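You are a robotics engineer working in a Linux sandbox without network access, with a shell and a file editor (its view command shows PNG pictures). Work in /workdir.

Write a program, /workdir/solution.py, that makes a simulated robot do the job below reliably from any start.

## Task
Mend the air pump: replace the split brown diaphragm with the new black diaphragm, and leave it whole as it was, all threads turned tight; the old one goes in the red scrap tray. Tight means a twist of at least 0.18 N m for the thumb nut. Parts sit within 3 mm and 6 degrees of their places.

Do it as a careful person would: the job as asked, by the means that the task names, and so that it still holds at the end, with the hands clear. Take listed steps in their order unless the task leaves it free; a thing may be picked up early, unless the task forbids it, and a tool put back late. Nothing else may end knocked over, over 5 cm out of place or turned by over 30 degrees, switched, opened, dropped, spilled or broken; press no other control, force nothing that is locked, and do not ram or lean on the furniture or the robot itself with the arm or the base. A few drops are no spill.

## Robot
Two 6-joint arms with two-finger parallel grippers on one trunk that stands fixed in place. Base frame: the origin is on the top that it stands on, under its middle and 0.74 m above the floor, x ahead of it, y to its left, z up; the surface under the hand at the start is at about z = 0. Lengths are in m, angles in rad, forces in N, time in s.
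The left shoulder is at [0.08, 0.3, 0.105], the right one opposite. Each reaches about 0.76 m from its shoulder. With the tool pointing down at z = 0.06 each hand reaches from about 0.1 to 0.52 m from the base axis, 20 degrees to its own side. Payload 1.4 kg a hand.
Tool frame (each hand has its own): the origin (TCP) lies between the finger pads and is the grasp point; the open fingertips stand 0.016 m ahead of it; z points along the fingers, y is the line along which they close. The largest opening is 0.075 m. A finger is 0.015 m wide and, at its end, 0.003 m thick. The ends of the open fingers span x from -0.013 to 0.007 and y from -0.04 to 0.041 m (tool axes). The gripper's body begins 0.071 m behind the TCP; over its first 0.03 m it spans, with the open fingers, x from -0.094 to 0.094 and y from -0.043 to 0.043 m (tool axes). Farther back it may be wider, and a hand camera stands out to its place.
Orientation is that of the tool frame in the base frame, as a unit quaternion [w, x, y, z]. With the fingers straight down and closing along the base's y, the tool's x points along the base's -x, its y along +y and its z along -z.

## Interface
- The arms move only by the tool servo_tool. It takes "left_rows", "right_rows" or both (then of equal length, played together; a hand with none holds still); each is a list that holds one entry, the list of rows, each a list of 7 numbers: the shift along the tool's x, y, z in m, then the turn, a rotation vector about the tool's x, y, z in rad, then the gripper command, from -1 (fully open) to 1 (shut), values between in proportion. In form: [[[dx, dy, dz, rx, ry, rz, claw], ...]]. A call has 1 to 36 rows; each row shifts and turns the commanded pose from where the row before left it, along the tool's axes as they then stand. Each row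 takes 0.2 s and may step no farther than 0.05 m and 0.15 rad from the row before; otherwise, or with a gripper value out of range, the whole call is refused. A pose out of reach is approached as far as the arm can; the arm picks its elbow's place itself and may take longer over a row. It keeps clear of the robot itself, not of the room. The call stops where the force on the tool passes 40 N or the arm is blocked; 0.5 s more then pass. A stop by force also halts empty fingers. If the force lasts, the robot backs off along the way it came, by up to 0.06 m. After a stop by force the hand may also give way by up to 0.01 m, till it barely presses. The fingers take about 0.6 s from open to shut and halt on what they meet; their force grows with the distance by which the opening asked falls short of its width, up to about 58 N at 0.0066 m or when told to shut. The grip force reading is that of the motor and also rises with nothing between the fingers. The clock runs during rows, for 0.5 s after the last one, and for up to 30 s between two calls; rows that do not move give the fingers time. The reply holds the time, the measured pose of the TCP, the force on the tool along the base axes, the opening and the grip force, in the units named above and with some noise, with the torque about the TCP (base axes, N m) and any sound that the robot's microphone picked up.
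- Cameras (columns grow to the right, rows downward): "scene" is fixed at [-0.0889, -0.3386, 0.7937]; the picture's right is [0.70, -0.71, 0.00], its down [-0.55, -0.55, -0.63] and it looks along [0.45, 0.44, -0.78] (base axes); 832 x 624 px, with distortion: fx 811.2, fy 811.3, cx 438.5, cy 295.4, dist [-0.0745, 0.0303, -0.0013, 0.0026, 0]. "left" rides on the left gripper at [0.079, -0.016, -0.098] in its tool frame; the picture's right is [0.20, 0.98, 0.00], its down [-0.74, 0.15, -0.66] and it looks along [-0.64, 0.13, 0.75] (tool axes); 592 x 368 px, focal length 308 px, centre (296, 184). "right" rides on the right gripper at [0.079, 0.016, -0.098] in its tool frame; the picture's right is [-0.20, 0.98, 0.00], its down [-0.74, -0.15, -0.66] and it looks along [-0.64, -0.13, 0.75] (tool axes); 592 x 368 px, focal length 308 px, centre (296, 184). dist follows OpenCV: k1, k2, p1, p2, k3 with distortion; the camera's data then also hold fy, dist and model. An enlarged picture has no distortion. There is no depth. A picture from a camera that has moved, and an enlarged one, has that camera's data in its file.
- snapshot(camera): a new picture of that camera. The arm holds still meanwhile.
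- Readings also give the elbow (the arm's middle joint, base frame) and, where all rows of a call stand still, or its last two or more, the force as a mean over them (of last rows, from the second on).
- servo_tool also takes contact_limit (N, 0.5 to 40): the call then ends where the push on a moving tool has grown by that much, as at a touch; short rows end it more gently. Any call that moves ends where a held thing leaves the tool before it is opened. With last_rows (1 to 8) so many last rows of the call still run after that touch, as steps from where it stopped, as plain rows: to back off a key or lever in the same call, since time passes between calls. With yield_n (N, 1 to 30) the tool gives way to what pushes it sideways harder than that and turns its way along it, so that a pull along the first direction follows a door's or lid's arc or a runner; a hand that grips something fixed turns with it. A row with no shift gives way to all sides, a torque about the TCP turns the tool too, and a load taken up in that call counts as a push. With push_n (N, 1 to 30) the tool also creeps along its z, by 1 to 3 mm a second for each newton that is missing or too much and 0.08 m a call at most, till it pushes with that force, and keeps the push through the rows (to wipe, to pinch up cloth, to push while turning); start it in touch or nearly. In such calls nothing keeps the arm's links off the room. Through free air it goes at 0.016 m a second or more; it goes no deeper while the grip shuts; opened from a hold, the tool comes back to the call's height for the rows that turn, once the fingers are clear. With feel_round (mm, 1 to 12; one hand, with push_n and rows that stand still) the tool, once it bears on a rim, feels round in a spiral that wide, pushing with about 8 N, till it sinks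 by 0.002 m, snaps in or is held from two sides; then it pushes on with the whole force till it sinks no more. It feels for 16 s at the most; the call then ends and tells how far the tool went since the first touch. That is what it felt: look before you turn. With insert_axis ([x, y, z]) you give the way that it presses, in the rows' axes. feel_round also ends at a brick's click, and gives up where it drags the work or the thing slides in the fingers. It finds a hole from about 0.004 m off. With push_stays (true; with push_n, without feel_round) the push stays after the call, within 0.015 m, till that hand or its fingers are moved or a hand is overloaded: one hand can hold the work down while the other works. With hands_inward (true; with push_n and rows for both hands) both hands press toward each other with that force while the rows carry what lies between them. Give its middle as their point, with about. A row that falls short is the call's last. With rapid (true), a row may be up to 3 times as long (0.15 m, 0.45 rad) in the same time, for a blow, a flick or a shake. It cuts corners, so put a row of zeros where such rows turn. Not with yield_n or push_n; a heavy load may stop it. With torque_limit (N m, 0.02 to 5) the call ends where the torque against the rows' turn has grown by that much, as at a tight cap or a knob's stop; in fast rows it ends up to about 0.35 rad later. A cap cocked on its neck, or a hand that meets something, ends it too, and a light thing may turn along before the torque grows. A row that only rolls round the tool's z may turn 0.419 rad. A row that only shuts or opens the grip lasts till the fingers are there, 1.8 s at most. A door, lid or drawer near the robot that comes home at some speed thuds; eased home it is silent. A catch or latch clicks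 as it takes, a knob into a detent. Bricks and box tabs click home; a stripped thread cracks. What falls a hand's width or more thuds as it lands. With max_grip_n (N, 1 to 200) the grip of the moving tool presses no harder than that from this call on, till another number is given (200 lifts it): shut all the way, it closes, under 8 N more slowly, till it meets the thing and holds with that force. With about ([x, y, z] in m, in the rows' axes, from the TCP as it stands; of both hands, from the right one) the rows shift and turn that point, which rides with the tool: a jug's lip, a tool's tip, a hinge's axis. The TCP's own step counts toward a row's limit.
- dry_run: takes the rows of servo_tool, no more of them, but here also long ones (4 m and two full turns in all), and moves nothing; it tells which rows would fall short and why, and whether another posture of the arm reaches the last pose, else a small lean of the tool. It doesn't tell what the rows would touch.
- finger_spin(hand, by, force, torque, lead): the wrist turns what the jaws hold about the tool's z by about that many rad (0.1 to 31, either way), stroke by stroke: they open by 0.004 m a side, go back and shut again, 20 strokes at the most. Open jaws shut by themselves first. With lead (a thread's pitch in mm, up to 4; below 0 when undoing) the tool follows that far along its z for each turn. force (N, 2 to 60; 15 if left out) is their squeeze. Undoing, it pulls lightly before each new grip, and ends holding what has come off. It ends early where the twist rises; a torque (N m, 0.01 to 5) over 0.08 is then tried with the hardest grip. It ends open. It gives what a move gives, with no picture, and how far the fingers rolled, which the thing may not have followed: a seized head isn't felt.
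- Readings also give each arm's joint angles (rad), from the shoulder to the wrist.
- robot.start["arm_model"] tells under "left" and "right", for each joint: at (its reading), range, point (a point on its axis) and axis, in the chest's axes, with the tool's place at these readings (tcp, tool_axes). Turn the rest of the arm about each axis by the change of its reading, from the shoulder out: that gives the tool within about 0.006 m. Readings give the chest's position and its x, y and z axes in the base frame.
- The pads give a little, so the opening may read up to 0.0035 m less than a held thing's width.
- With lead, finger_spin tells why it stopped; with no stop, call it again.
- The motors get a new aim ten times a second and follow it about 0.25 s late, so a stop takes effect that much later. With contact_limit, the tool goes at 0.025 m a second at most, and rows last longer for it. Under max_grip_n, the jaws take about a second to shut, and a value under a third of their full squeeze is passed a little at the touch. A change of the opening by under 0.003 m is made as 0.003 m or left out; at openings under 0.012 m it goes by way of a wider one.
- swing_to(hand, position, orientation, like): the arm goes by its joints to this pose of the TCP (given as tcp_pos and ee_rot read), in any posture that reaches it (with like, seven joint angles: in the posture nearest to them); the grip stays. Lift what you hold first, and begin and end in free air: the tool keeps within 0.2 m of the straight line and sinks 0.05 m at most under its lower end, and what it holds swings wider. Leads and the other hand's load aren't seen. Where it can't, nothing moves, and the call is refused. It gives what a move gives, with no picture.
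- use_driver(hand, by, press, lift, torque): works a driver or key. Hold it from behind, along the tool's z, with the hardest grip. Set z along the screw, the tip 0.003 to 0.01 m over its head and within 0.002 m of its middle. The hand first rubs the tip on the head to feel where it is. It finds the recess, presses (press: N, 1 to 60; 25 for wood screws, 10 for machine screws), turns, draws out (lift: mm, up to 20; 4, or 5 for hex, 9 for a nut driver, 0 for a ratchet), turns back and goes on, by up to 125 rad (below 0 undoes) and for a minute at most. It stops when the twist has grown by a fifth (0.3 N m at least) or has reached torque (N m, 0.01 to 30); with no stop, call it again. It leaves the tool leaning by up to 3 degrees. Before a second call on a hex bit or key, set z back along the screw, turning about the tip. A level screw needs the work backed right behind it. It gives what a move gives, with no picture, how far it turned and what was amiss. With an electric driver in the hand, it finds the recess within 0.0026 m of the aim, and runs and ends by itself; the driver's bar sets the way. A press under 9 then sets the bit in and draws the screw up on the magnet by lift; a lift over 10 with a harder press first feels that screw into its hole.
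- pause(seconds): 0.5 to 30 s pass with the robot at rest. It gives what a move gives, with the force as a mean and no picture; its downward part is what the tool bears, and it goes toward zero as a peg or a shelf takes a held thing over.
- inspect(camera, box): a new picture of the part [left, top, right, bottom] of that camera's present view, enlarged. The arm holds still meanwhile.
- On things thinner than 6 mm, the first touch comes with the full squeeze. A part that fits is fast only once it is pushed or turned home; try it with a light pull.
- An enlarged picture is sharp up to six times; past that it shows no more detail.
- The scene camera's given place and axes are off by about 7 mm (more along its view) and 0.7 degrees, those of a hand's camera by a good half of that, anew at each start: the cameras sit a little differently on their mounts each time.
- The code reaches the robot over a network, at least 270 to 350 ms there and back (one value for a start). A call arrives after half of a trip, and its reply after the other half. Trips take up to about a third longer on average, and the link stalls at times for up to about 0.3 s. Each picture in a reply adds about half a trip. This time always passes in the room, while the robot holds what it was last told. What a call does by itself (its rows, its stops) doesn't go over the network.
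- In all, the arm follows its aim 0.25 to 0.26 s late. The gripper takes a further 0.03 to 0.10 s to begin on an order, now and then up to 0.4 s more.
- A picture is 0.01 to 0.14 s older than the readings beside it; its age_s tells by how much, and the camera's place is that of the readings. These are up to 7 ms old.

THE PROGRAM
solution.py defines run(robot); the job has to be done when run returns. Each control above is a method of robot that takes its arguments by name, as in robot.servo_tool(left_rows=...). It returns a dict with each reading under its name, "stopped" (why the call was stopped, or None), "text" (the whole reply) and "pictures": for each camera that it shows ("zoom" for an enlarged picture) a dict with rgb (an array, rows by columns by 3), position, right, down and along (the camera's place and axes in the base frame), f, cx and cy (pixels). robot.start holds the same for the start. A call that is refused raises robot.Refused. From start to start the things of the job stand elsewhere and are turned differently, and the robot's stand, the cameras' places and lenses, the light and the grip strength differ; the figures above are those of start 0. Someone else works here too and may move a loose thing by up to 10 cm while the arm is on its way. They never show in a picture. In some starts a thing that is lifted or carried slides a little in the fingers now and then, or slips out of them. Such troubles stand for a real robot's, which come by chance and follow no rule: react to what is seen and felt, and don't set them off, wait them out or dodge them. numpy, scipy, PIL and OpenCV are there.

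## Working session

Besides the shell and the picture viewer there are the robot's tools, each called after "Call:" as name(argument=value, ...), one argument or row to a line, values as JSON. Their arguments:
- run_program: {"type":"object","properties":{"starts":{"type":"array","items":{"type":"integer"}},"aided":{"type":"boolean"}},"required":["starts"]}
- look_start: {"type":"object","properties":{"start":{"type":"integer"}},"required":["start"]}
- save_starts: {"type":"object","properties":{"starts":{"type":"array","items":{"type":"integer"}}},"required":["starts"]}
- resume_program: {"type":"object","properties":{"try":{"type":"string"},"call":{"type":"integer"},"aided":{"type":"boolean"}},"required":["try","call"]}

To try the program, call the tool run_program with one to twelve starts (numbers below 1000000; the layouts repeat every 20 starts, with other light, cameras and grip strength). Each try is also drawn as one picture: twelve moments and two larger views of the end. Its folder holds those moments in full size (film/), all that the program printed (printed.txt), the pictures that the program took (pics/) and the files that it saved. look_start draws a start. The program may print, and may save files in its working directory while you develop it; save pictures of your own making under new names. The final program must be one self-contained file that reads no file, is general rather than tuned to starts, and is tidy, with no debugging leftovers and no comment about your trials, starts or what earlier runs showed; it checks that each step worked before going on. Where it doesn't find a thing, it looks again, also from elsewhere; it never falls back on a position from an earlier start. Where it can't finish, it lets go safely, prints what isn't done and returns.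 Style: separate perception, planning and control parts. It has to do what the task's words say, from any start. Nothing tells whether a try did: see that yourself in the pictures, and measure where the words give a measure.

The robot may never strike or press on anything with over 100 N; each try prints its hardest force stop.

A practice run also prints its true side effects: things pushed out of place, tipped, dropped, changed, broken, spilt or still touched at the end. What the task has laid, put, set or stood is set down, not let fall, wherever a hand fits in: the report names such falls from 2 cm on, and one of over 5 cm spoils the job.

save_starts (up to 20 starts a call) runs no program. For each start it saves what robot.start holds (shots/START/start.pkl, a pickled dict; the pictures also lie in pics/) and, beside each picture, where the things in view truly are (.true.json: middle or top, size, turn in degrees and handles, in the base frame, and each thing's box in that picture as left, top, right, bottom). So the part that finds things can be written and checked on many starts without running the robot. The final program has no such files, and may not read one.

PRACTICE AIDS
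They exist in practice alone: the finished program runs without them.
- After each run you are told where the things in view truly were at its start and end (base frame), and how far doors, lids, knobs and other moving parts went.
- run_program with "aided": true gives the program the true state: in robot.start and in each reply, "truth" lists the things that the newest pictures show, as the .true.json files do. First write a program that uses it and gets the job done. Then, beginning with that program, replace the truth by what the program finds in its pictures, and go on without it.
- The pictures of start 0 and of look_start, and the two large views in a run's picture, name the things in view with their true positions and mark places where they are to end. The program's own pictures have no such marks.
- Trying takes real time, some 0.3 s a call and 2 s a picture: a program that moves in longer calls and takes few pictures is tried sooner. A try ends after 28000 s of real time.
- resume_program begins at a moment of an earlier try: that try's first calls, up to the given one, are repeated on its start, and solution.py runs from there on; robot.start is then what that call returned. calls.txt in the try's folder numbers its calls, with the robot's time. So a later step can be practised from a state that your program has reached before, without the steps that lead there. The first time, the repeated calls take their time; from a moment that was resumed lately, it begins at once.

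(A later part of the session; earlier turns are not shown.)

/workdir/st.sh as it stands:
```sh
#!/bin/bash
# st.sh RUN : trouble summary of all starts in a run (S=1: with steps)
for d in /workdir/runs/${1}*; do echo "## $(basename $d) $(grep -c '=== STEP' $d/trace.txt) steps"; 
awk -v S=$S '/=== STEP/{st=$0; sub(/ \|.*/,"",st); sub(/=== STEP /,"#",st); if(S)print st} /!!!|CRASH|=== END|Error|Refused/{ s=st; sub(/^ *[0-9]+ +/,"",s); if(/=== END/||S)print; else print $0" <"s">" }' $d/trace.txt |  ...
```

```bash
cd /workdir && ls && wc -l src/*
```

```text
all.sh
build.sh
cb.py
ck
dev
e.py
e1.py
e2.py
e3.py
e4.py
eng.py
ev.py
exp.py
hs.py
kin.py
lg.py
lib0.py
lib1.py
lint.py
mc
mc.py
mg.py
mont.py
mv.py
nuty.py
off.py
pics
pr.sh
rect.py
res.sh
runs
sb.pkl
sb.py
sb_leads.pkl
sb_search.pkl
shots
solution.py
src
st.sh
start0
sub.py
summ.py
sv.py
t1.py
t10.py
t11.py
t110.py
t111.py
t12.py
t120.py
t121.py
t122.py
t123.py
t13.py
t130.py
t131.py
t14.py
t15.py
t16.py
t17.py
t18.py
t19.py
t2.py
t20.py
t21.py
t22.py
t23.py
t24.py
t25.py
t26.py
t27.py
t28.py
t29.py
t3.py
t30.py
t31.py
t32.py
t33.py
t34.py
t35.py
t36.py
t37.py
t4.py
t40.py
t41.py
t42.py
t43.py
t5.py
t50.py
t51.py
t52.py
t6.py
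t60.py
t61.py
t62.py
t63.py
t64.py
t65.py
t66.py
t67.py
t68.py
t69.py
t7.py
t70.py
t8.py
t9.py
tot.py
tot2.py
tr.sh
tw.py
tws.sh
v
vis0.py
vis1.py
   124 src/00_head.py
   233 src/10_view.py
   168 src/20_shapes.py
    38 src/22_board.py
    43 src/25_fingers.py
   180 src/30_parts.py
   305 src/32_find.py
   146 src/40_kin.py
   102 src/42_clear.py
   235 src/45_plan.py
   112 src/47_two.py
   187 src/50_hand.py
   153 src/55_station.py
   247 src/57_skills.py
   344 src/60_job.py
  2617 total
```

```bash
cd /workdir && ./st.sh 061 2>&1 | head -80
```

```text
## 061_start100 27 steps
 154 !!! DROP thumb nut 1 (284.1,16.8,97.2) y44.2 t1.0 <#5 take off thumb nut 1>
 155 thumb nut 1 has slipped out of left hand. <#5 take off thumb nut 1>
 207 pump has moved. <#7 take off thumb nut 1>
 247 !!! DROP thumb nut 1 (336.3,161.6,102.1) y75.1 t0.2 <#9 take off thumb nut 1>
 248 thumb nut 1 has slipped out of left hand. <#9 take off thumb nut 1>
 385 !!! DROP thumb nut 2 (277.8,265.4,97.5) y16.4 t0.6 <#12 take off thumb nut 2>
 386 thumb nut 2 has slipped out of left hand. <#12 take off thumb nut 2>
 562 cover is not to be seen where it was. <#19 fit cover>
 953 === END DONE real 2327s cpu 190s sim 1724s
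## 061_start102 28 steps
 332 !!! DROP cover (213.9,73.4,97.7) y-90.5 t0.4 <#7 take off cover>
 333 cover has slipped out of left hand. <#7 take off cover>
 358 cover is not to be seen where it was. <#9 stand cover in a free place>
 392 cover seems to lie where no hand can move it. <#11 stand cover in a free place>
 471 cover seems to lie where no hand can move it. <#13 stand cover in a free place>
 486 cover is not to be seen where it was. <#15 stand cover in a free place>
 508 cover seems to lie where no hand can move it. <#17 stand cover in a free place>
 578 cover seems to lie where no hand can move it. <#19 stand cover in a free place>
 586 cover seems to lie where no hand can move it. <#21 stand cover in a free place>
 659 cover seems to lie where no hand can move it. <#23 stand cover in a free place>
 668 cover seems to lie where no hand can move it. <#25 stand cover in a free place>
 731 cover seems to lie where no hand can move it. <#27 stand cover in a free place>
 732 === END UNDONE find cover real 2321s cpu 368s sim 1968s
## 061_start107 27 steps
 168 !!! DROP thumb nut 1 (385.8,-122.0,101.7) y91.0 t1.8 <#5 take off thumb nut 1>
 169 thumb nut 1 has slipped out of right hand. <#5 take off thumb nut 1>
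 291 new diaphragm has moved. <#7 take off thumb nut 2>
 292 !!! DROP thumb nut 2 (313.0,172.7,92.1) y-59.9 t0.8 <#8 find new diaphragm>
 293 thumb nut 2 has slipped out of left hand. <#8 find new diaphragm>
 324 !!! DROP cover (396.6,72.3,95.3) y102.9 t0.2 <#11 take off cover>
 325 cover has slipped out of left hand. <#11 take off cover>
 513 lever does not go onto its pins. <#17 fit lever>
1049 === END DONE real 2679s cpu 190s sim 1969s
## 061_start111 25 steps
 105 !!! DROP new diaphragm (277.6,135.5,111.1) y47.3 t119.0 <#6 stand new diaphragm in a free place>
 106 new diaphragm has slipped out of left hand. <#6 stand new diaphragm in a free place>
 379 !!! DROP thumb nut 2 (440.3,-206.8,79.6) y119.5 t0.3 <#10 take off thumb nut 2>
 380 thumb nut 2 has slipped out of right hand. <#10 take off thumb nut 2>
 479 !!! DROP old diaphragm (318.7,-243.5,118.3) y-36.2 t5.3 <#14 put old diaphragm in scrap tray>
 480 old diaphragm has slipped out of right hand. <#14 put old diaphragm in scrap tray>
 481 there is no clear way for left hand. <#15 find old diaphragm>
 481 there is no clear way for left hand. <#16 find old diaphragm>
 481 there is no clear way for left hand. <#17 find old diaphragm>
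 481 there is no clear way for left hand. <#18 find old diaphragm>
 481 there is no clear way for left hand. <#19 find old diaphragm>
 481 there is no clear way for left hand. <#20 find old diaphragm>
 481 there is no clear way for left hand. <#21 find old diaphragm>
 481 there is no clear way for left hand. <#22 find old diaphragm>
## 061_start73 32 steps
 344 !!! DROP thumb nut 2 (308.7,276.5,67.7) y-60.7 t0.8 <#8 take off thumb nut 2>
 345 thumb nut 2 has slipped out of left hand. <#8 take off thumb nut 2>
 369 new diaphragm has moved. <#10 take off cover>
 370 !!! DROP cover (346.1,207.2,106.6) y51.4 t0.8 <#11 find new diaphragm>
 371 cover has slipped out of left hand. <#11 find new diaphragm>
 504 !!! DROP old diaphragm (241.4,-114.3,78.8) y43.7 t0.3 <#15 put old diaphragm in scrap tray>
 505 old diaphragm has slipped out of left hand. <#15 put old diaphragm in scrap tray>
 655 thumb nut 1 is not to be seen where it was. <#21 screw on and tighten thumb nut 1>
 801 thumb nut 1 cannot be found. <#22 find thumb nut 1>
 946 thumb nut 1 cannot be found. <#23 find thumb nut 1>
1090 thumb nut 1 cannot be found. <#24 find thumb nut 1>
1234 thumb nut 1 cannot be found. <#25 find thumb nut 1>
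1377 thumb nut 1 cannot be found. <#26 find thumb nut 1>
1521 thumb nut 1 cannot be found. <#27 find thumb nut 1>
## 061_start92 24 steps
 307 !!! DROP lever (428.0,-411.2,97.0) y75.0 t0.7 <#8 take off lever>
 308 lever has slipped out of right hand. <#8 take off lever>
 354 !!! DROP old diaphragm (310.1,-430.5,22.2) y-73.2 t0.1 <#10 put old diaphragm in scrap tray>
 355 old diaphragm dropped. <#10 put old diaphragm in scrap tray>
 473 !!! DROP cover (368.5,-265.7,64.9) y121.6 t0.4 <#15 fit cover>
 474 cover has slipped out of right hand. <#15 fit cover>
 954 === END DONE real 2419s cpu 163s sim 1682s
## 061_start94 37 steps
 316 !!! DROP cover (430.2,179.1,95.4) y90.8 t1.3 <#7 take off cover>
 317 cover has slipped out of left hand. <#7 take off cover>
 346 !!! DROP lever (274.2,98.3,80.3) y-93.3 t5.6 <#9 take off lever>
 347 lever has slipped out of left hand. <#9 take off lever>
 439 !!! DROP new diaphragm (219.7,254.6,80.8) y15.3 t0.2 <#13 fit new diaphragm>
 440 new diaphragm has slipped out of left hand. <#13 fit new diaphragm>
 552 cover seems to lie where no hand can move it. <#18 fit cover>
```

```bash
cd /workdir && cat src/00_head.py src/60_job.py
```

```text
"""Mend the air pump: swap its split diaphragm for the new one and close it up again.

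The grid printed on the project board serves as a calibration plate. Every picture is registered
to it, which tells where a hand truly is, and the parts are found by fitting their edges.
"""
import re
from bisect import insort
from collections import Counter
from copy import copy
from dataclasses import dataclass, replace
from functools import cache, cached_property, partial
from itertools import dropwhile, groupby, islice, product

import cv2
import numpy as np
from numpy.linalg import inv, norm
from scipy.spatial import ConvexHull, cKDTree
from scipy.spatial.transform import Rotation

MM = 0.001
DEG = np.pi / 180
UP = np.array([0.0, 0.0, 1.0])
ZERO = np.zeros(3)


class Trouble(Exception):
    """A step has not worked."""


class Lost(Trouble):
    """A part is not where it was thought to be."""

    def __init__(self, part, how="is not to be seen where it was"):
        super().__init__(f"the {part.name} {how}")
        self.part = part


# ======================================================================================
# Geometry: poses are 4 x 4 matrices
# ======================================================================================

def rot(vector):
    return cv2.Rodrigues(np.asarray(vector, float))[0]


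def rotvec(R):
    return Rotation.from_matrix(R).as_rotvec()


def frame(R=np.eye(3), p=(0, 0, 0)):
    T = np.eye(4)
    T[:3, :3], T[:3, 3] = R, p
    return T


def flat(x=0.0, y=0.0, z=0.0, yaw=0.0):
    return frame(rot([0, 0, yaw]), (x, y, z))


def apply(T, points):
    return np.asarray(points) @ T[:3, :3].T + T[:3, 3]


def raised(T, dz):
    return flat(z=dz) @ T


def nudged(T, twist):
    """T shifted and turned about its own origin, along the axes of the frame it is given in."""
    return frame(rot(twist[3:]) @ T[:3, :3], T[:3, 3] + twist[:3])


def difference(A, B):
    """The twist that nudges A onto B."""
    return np.r_[B[:3, 3] - A[:3, 3], rotvec(B[:3, :3] @ A[:3, :3].T)]


def between(A, B, shift, turn):
    """Poses on the straight way from A to B, without A."""
    twist = difference(A, B)
    count = max(1, int(np.ceil(max(norm(twist[:3]) / shift, norm(twist[3:]) / turn))))
    return [nudged(A, twist * (k + 1) / count) for k in range(count)]


def about(point, turn):
    """The motion that turns by a rotation vector about a point."""
    R = rot(turn)
    return frame(R, point - R @ point)


def lever_to(offset):
    """The matrix that gives, from a pose's twist, the twist of one that rides with it at this offset."""
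    lever = np.eye(6)
    lever[:3, 3:] = np.cross(np.eye(3), offset).T
    return lever


def carried(covariance, offset):
    return lever_to(offset) @ covariance @ lever_to(offset).T


def unit(v):
    return np.asarray(v, float) / max(norm(v), 1e-12)


def wrap(angle):
    return (angle + np.pi) % (2 * np.pi) - np.pi


def angle_about(axis, a, b):
    return np.arctan2(axis @ np.cross(a, b), a @ b - (axis @ a) * (axis @ b))


def yaw_of(T):
    return np.arctan2(T[1, 0], T[0, 0])


def tilt_of(T):
    return np.arccos(np.clip(T[2, 2], -1, 1))


def pointing_down(position, heading, lean=0.0):
    """A tool pose with the fingers down, leaning toward the heading, along which the hand's camera looks."""
    return frame(rot([0, 0, heading]) @ rot([0, -lean, 0]) @ np.diag([-1.0, 1.0, -1.0]), position)


# ======================================================================================
# Control: the job
# ======================================================================================

PITCH = 1 * MM
THREAD = 6 * MM  # how far a nut goes up before it is free
TIGHT = 0.23  # the twist asked for, 0.18 N m, with a margin for the doubt in the readings


@dataclass
class Step:
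    """Something that is to be done, and the part that is handled in it."""
    name: str
    action: partial
    part: Part = None


class Job(Handling):

    def __init__(self, robot):
        super().__init__(robot)
        self.undone, self.tests_stood, self.checked, self.troubled = {}, Counter(), False, False
        self.idle_twists = {hand: [0.07] for hand in self.hands}

    def steps(self):
        """What is left to do, in its order, as things now stand."""
        bench, steps = self.bench, []

        def add(name, action, part):
            steps.append(Step(name.format(part.name), partial(action, part), part))

        for hand in sorted(self.hands, key=lambda hand: len(hand.mishaps)):
            if not hand.calibrated:
                steps.append(Step(f"find the board with the {hand.side} hand", partial(self.calibrate, hand)))
        steps += [Step(f"find the {part.name}", partial(self.find, part)) for part in bench.parts if part.lost]
        for part in self.lying(bench.old, bench.pump, bench.tray):
            if not is_upright(part.pose) or part.astray and touches_something(bench, part):
                add("stand the {} in a free place", self.park, part)
        unfitted = list(dropwhile(is_seated, [bench.new, bench.lever, bench.cover]))
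        for part in bench.nuts + unfitted[:0:-1] if unfitted else []:
            if part.sits is not None:
                add("take off the {}", self.take_off, part)
        old = bench.old
        if old.sits is not None or old.astray or self.holder(old) or not lies_in_tray(bench, old):
            add("put the {} in the scrap tray", self.scrap, old)
        for part in unfitted:
            add("fit the {}", self.fit_diaphragm if part is bench.new else self.put_back, part)
        for count, name in enumerate(("screw on and tighten the {}", "make sure that the {} is tight")):
            for nut in bench.nuts:
                if unfitted or self.tests_stood[nut] <= count:
                    add(name, self.fit_nut, nut)
        return steps + [Step("check the work", partial(self.inspect))] * (not self.checked)

    def take_off(self, part):
        if part.kind is NUT:
            self.unscrew(part)
        elif part is self.bench.lever:
            self.look_inside()
        self.park(part)

    def strokes(self, nut, clockwise):
        """Stands the open fingers round the nut, ready for a stroke, over and over; yields the hand and its plan."""
        bench = self.bench
        plan = plan_strokes(self.hands, nut, bench, self.obstacles(nut), self.current)
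        hand, start = plan.arm, plan.high if clockwise else plan.low
        self.use(hand)
        if norm(apply(hand.pose @ plan.grasp, ZERO) - bench.pose_of(nut)[:3, 3]) > 0.01:
            tools = [plan.tool(bench.pose_of(nut), heading) for heading in np.linspace(plan.low, plan.high, 9)]
            self.approach(hand, nut, min(tools, key=lambda tool: awkwardness(hand, tool, bench.board)))
        else:
            hand.move(plan.tool(bench.pose_of(nut), np.clip(plan.heading(hand.pose), plan.low, plan.high)))
        while True:
            views = self.views(hand)
            hand.turn(bench.pose_of(nut)[:3, 3], start - plan.heading(hand.pose))
            hand.move(plan.tool(bench.pose_of(nut), start), 2 * MM)
            self.measure(views + self.views(hand), nut)
            tool = plan.tool(bench.pose_of(nut), start)
            if norm(difference(hand.pose, tool)[:3]) > 1.2 * MM:
                hand.move(tool, 1.5 * MM)
            yield hand, plan
            hand.open(nut.kind.width + PLAY)

    def unscrew(self, nut):
        stiff = nut not in self.undone
        self.tests_stood.clear()
        for hand, plan in islice(self.strokes(nut, clockwise=False), 45):
            pivot, span = self.bench.pose_of(nut)[:3, 3], plan.high - plan.low
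            self.grip(hand, nut, 58 if stiff else nut.kind.grip)
            if stiff:
                self.twist(hand, pivot, np.arange(1, 6) * 8 * DEG, 14)
                span = plan.high - plan.heading(hand.pose)
            stiff = bool(hand.turn(pivot, span, PITCH * span / (2 * np.pi), torque_limit=0.2))
            self.undone[nut] = self.undone.get(nut, 0.0) + PITCH * span / (2 * np.pi) * (not stiff)
            if not stiff and self.undone[nut] > THREAD + 0.1 * MM and lift_of(nut) > THREAD - 2 * MM:
                if self.lift_nut(hand, nut):
                    return
        raise Trouble(f"the {nut.name} does not come off")

    def lift_nut(self, hand, nut):
        """Draws the nut off its stud, unless the pump comes up with it."""
        bench, start, sits = self.bench, hand.pose, nut.sits
        position = (bench.pump.pose @ nut.seat)[:3, 3] + UP * THREAD
        self.take(hand, nut, flat(*position, yaw_of(start) + np.pi))
        hand.move(raised(start, 9 * MM), step=3 * MM)
        view = self.check_hold(hand)[0]
        if pump_stays_down(view, bench, nut, 9 * MM):
            hand.move(raised(start, 0.018))
            return True
        hand.move(start, step=3 * MM)
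        hand.load, nut.sits = None, sits
        return False

    def twist(self, hand, pivot, angles, press, enough=np.inf):
        """Turns the gripped nut slowly while pressing the pump down; returns the greatest twist felt three times.

        It ends early when the twist is enough, or drops because something slips.
        """
        start, point, felt = hand.pose, apply(inv(hand.pose), pivot), [0.0] * 3
        hand.exert(-press * UP, point)
        for angle in angles:
            hand.exert(-press * UP, point, hand.error.read(about(pivot, UP * angle) @ start))
            torque = -np.sign(angle) * hand.reading("wrist_torque")[2]
            insort(felt, torque)
            if felt[-3] > enough or torque < felt[-2] - 0.1:
                break
        hand.relax()
        return felt[-3]

    def look_inside(self):
        """With the cover off it shows which end of the pump is which."""
        bench = self.bench
        judge = Likeness(self.views_of(bench.pump), bench.pump, bench)
        sighting = best_of(Sighting(judge, bench.pump.pose @ flat(yaw=yaw)) for yaw in (0, np.pi))
        if sighting is None:
            raise Lost(bench.pump)
        bench.pump.place(sighting.pose)
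        self.measure(judge.views, bench.lever)

    def fits_both(self, hold, pull):
        """Asks the robot whether the two arms get to these poses, one after the other, without meeting."""
        ways = hold.arm.way_to(hold.tool), pull.arm.way_to(pull.pick.tool)
        rows = {f"{hold.arm.side}_rows": [ways[0] + hold.arm.still(len(ways[1]))],
                f"{pull.arm.side}_rows": [pull.arm.still(len(ways[0])) + ways[1]]}
        return "short" not in self.robot.dry_run(**rows)["text"]

    def hold_down(self, hold):
        hand, pump = hold.arm, self.bench.pump
        relation = inv(pump.pose) @ hold.tool
        hand.shut(10)
        self.travel(hand, raised(hold.tool, 0.05))
        for height in (0.018, 5 * MM):
            views = self.views(hand)
            if Likeness(views, pump)(pump.pose)[1].max() > 0.4:
                self.confirm(views, pump)
            hand.move(raised(pump.pose @ relation, height), 2 * MM)
        hand.look(self.bench.board)
        hand.move(raised(pump.pose @ relation, 3 * MM), 1.5 * MM)
        hand.sink(5 * MM, 2 * MM)
        hand.exert(-5 * UP, UP * FINGERTIP)

    def pull_off(self):
        """One hand holds the chassis down while the other pulls the diaphragm off its boss."""
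        bench, old = self.bench, self.bench.old
        self.rest_both()
        for hand in self.hands:
            hand.open(old.kind.width + PLAY)
        pairs = islice(plan_pulls(self.hands, bench), 80)
        hold, pull = next((pair for pair in pairs if self.fits_both(*pair)), (None, None))
        if hold is None:
            raise Trouble("the two hands find no room at the pump")
        holder, puller = hold.arm, pull.arm
        spin, before = inv(bench.pose_of(old)) @ pull.pick.pose, bench.pump.pose
        self.hold_down(hold)
        self.current = puller
        self.approach(puller, old, bench.pump.pose @ inv(before) @ pull.pick.tool)
        puller.heard = holder.heard = ""
        self.grip(puller, old, 45)
        pose, start, held = bench.pose_of(old) @ spin, puller.read, holder.read
        for force in range(6, 27, 2):
            holder.exert(-np.clip(hold.press_for(force) + 5, 10, 28) * UP, UP * FINGERTIP, held)
            puller.exert(force * UP, UP * 10 * MM, start)
            rise = puller.read[2, 3] - start[2, 3]
            risen, popped = rise > 8 * MM, rise > 2 * MM and puller.heard == "pop"
            if popped or risen:
                break
        holder.send(holder.still())
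        if not (popped or risen and holder.read[2, 3] < held[2, 3] + 1 * MM):
            puller.exert(at=start)
            raise Trouble("the old diaphragm does not come off")
        old.pose = puller.pose @ inv(puller.error.true(start)) @ pose
        self.take(puller, old, old.pose)
        puller.relax()
        holder.relax()
        puller.move(raised(puller.error.true(start), 0.045))
        self.rest(puller)
        holder.move(raised(holder.pose, 0.03))
        self.rest(holder)
        holder.open(OPEN)

    def scrap(self, old):
        if old.sits is not None:
            self.pull_off()
        self.set_down(*self.fetch(old, tray_goal))

    def push_home(self, hand, part):
        """Presses on the diaphragm, ever harder, till it snaps on."""
        start, hand.heard = hand.read, ""
        point = apply(inv(hand.pose), part.pose[:3, 3])
        for force in range(8, 31, 3):
            hand.exert(-force * UP, point, start)
            if hand.heard == "snap" or start[2, 3] - hand.read[2, 3] > 7 * MM:
                break
        hand.relax()

    def fit_diaphragm(self, new):
        if new.sits is None:
            hand, reach, _ = self.fetch(new, seat_goal)
            self.engage(hand, new, reach)
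        elif plan := self.plan(new, lambda hand, grasp: seat_goal(self.bench, new)):
            hand = self.seize(new, plan)
        else:
            raise Trouble("no hand gets at the new diaphragm")
        hand.shut(50)
        self.push_home(hand, new)
        self.let_go(hand, new)

    def put_back(self, part):
        hand, reach, _ = self.fetch(part, seat_goal)
        goal = self.engage(hand, part, reach)
        hand.sink(part.pose[2, 3] - goal[2, 3] + 2 * MM, 2 * MM)
        self.let_go(hand, part)

    def start_nut(self, nut):
        hand, reach, _ = self.fetch(nut, seat_goal)
        self.engage(hand, nut, reach)
        hand.open(nut.kind.width + PLAY)
        nut.sits, nut.astray = raised(nut.seat, THREAD), False

    def fit_nut(self, nut):
        """Screws a nut down till it stands a test twist; if it gives way, the other one is to be tested again."""
        bench, snug, press, lift = self.bench, self.tests_stood[nut] > 0, 18, THREAD
        if nut.sits is None:
            self.start_nut(nut)
        for hand, plan in islice(self.strokes(nut, clockwise=True), 45):
            pivot, span, lift = bench.pose_of(nut)[:3, 3], plan.high - plan.low, min(lift, lift_of(nut))
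            if snug and lift < THREAD / 2:
                self.grip(hand, nut, 58)
                friction = np.median(self.idle_twists[hand])
                twist = self.twist(hand, pivot, -np.arange(2, 10) * 3 * DEG, press, friction + TIGHT) - friction
                if twist > TIGHT:
                    self.tests_stood[nut] += 1
                    hand.open(nut.kind.width + PLAY)
                    return hand.move(raised(hand.pose, 0.025))
                snug, press = twist > 0.08, min(press + 2, 22)
            else:
                self.grip(hand, nut, nut.kind.grip)
                snug = bool(hand.turn(pivot, -span, -PITCH * span / (2 * np.pi), torque_limit=0.15))
                if not snug and lift > THREAD / 3:
                    self.idle_twists[hand].append(hand.reading("wrist_torque")[2])
            self.tests_stood &= Counter(other for other in bench.nuts if other is not nut)
        raise Trouble(f"the {nut.name} does not get tight")

    def inspect(self):
        """Looks once more at all that has been put in place; what is amiss comes back among the steps."""
        bench = self.bench
        for part in (*bench.nuts, bench.cover, bench.tray, bench.old):
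            self.measure(self.views_of(part), part)
        for nut in bench.nuts:
            if not is_seated(nut):
                del self.tests_stood[nut]
        self.checked = True

    def make_safe(self):
        """After trouble: takes all force off the work, lets go of what cannot be carried and lifts the hands clear."""
        for hand in self.hands:
            hand.relax()
        for hand in sorted(self.hands, key=lambda hand: hand is not self.current):
            if hand.claw == 1 and not hand.load and hand.gap > 6 * MM:
                hand.open(hand.gap + PLAY)
            clear = lifted(hand, hand.body, hand.pose, CRUISE)
            if clear is not None and clear[2, 3] > hand.pose[2, 3] + 5 * MM:
                hand.send(hand.rows_along([between(hand.pose, clear, 0.01, 0.1)]))
        self.troubled = False

    def attempt(self, action):
        """Whether an action has worked; what has gone wrong in it is noted."""
        try:
            if self.troubled:
                self.make_safe()
            action()
        except (Trouble, self.robot.Refused) as trouble:
            print(f"Trouble: {trouble}.")
            self.troubled, self.checked = True, False
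            if self.current:
                self.current.mishaps.append(self.current.pose)
            if isinstance(trouble, Lost):
                self.forget(trouble.part)
                del self.tests_stood[trouble.part]
        return not self.troubled

    def park_loads(self, kept=None):
        for hand in self.hands:
            if hand.load not in (None, kept):
                self.park(hand.load)

    def do(self, step):
        if step.part:
            self.park_loads(step.part)
        step.action()

    def work(self):
        """Takes the next step, over and over, till none is left or one has been tried too often.

        A loose part that has given trouble is looked for anew.
        """
        tries = Counter()
        while (steps := self.steps()) and tries[steps[0].name] < 10:
            tries[steps[0].name] += 1
            if not self.attempt(partial(self.do, steps[0])) and steps[0].part in self.lying():
                self.forget(steps[0].part)

    def lower_loads(self):
        """Sets down whatever is still held, right where the hand is."""
        for hand in self.hands:
            if hand.load:
                down = between(hand.pose, raised(hand.pose, -apply(hand.pose, hand.body.points)[:, 2].min()), 4 * MM, 1)
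                hand.send(hand.rows_along([down]), contact_limit=5)
                hand.open(OPEN)
                self.make_safe()

    def finish(self):
        """Leaves the hands empty and clear of the work."""
        for action in (self.park_loads, self.lower_loads, self.rest_both):
            any(self.attempt(action) for _ in range(3))


def run(robot):
    job = Job(robot)
    job.work()
    undone = [step.name for step in job.steps()]
    job.finish()
    print(f"Not done: {'; '.join(undone)}." if undone else "The pump is mended.")
```

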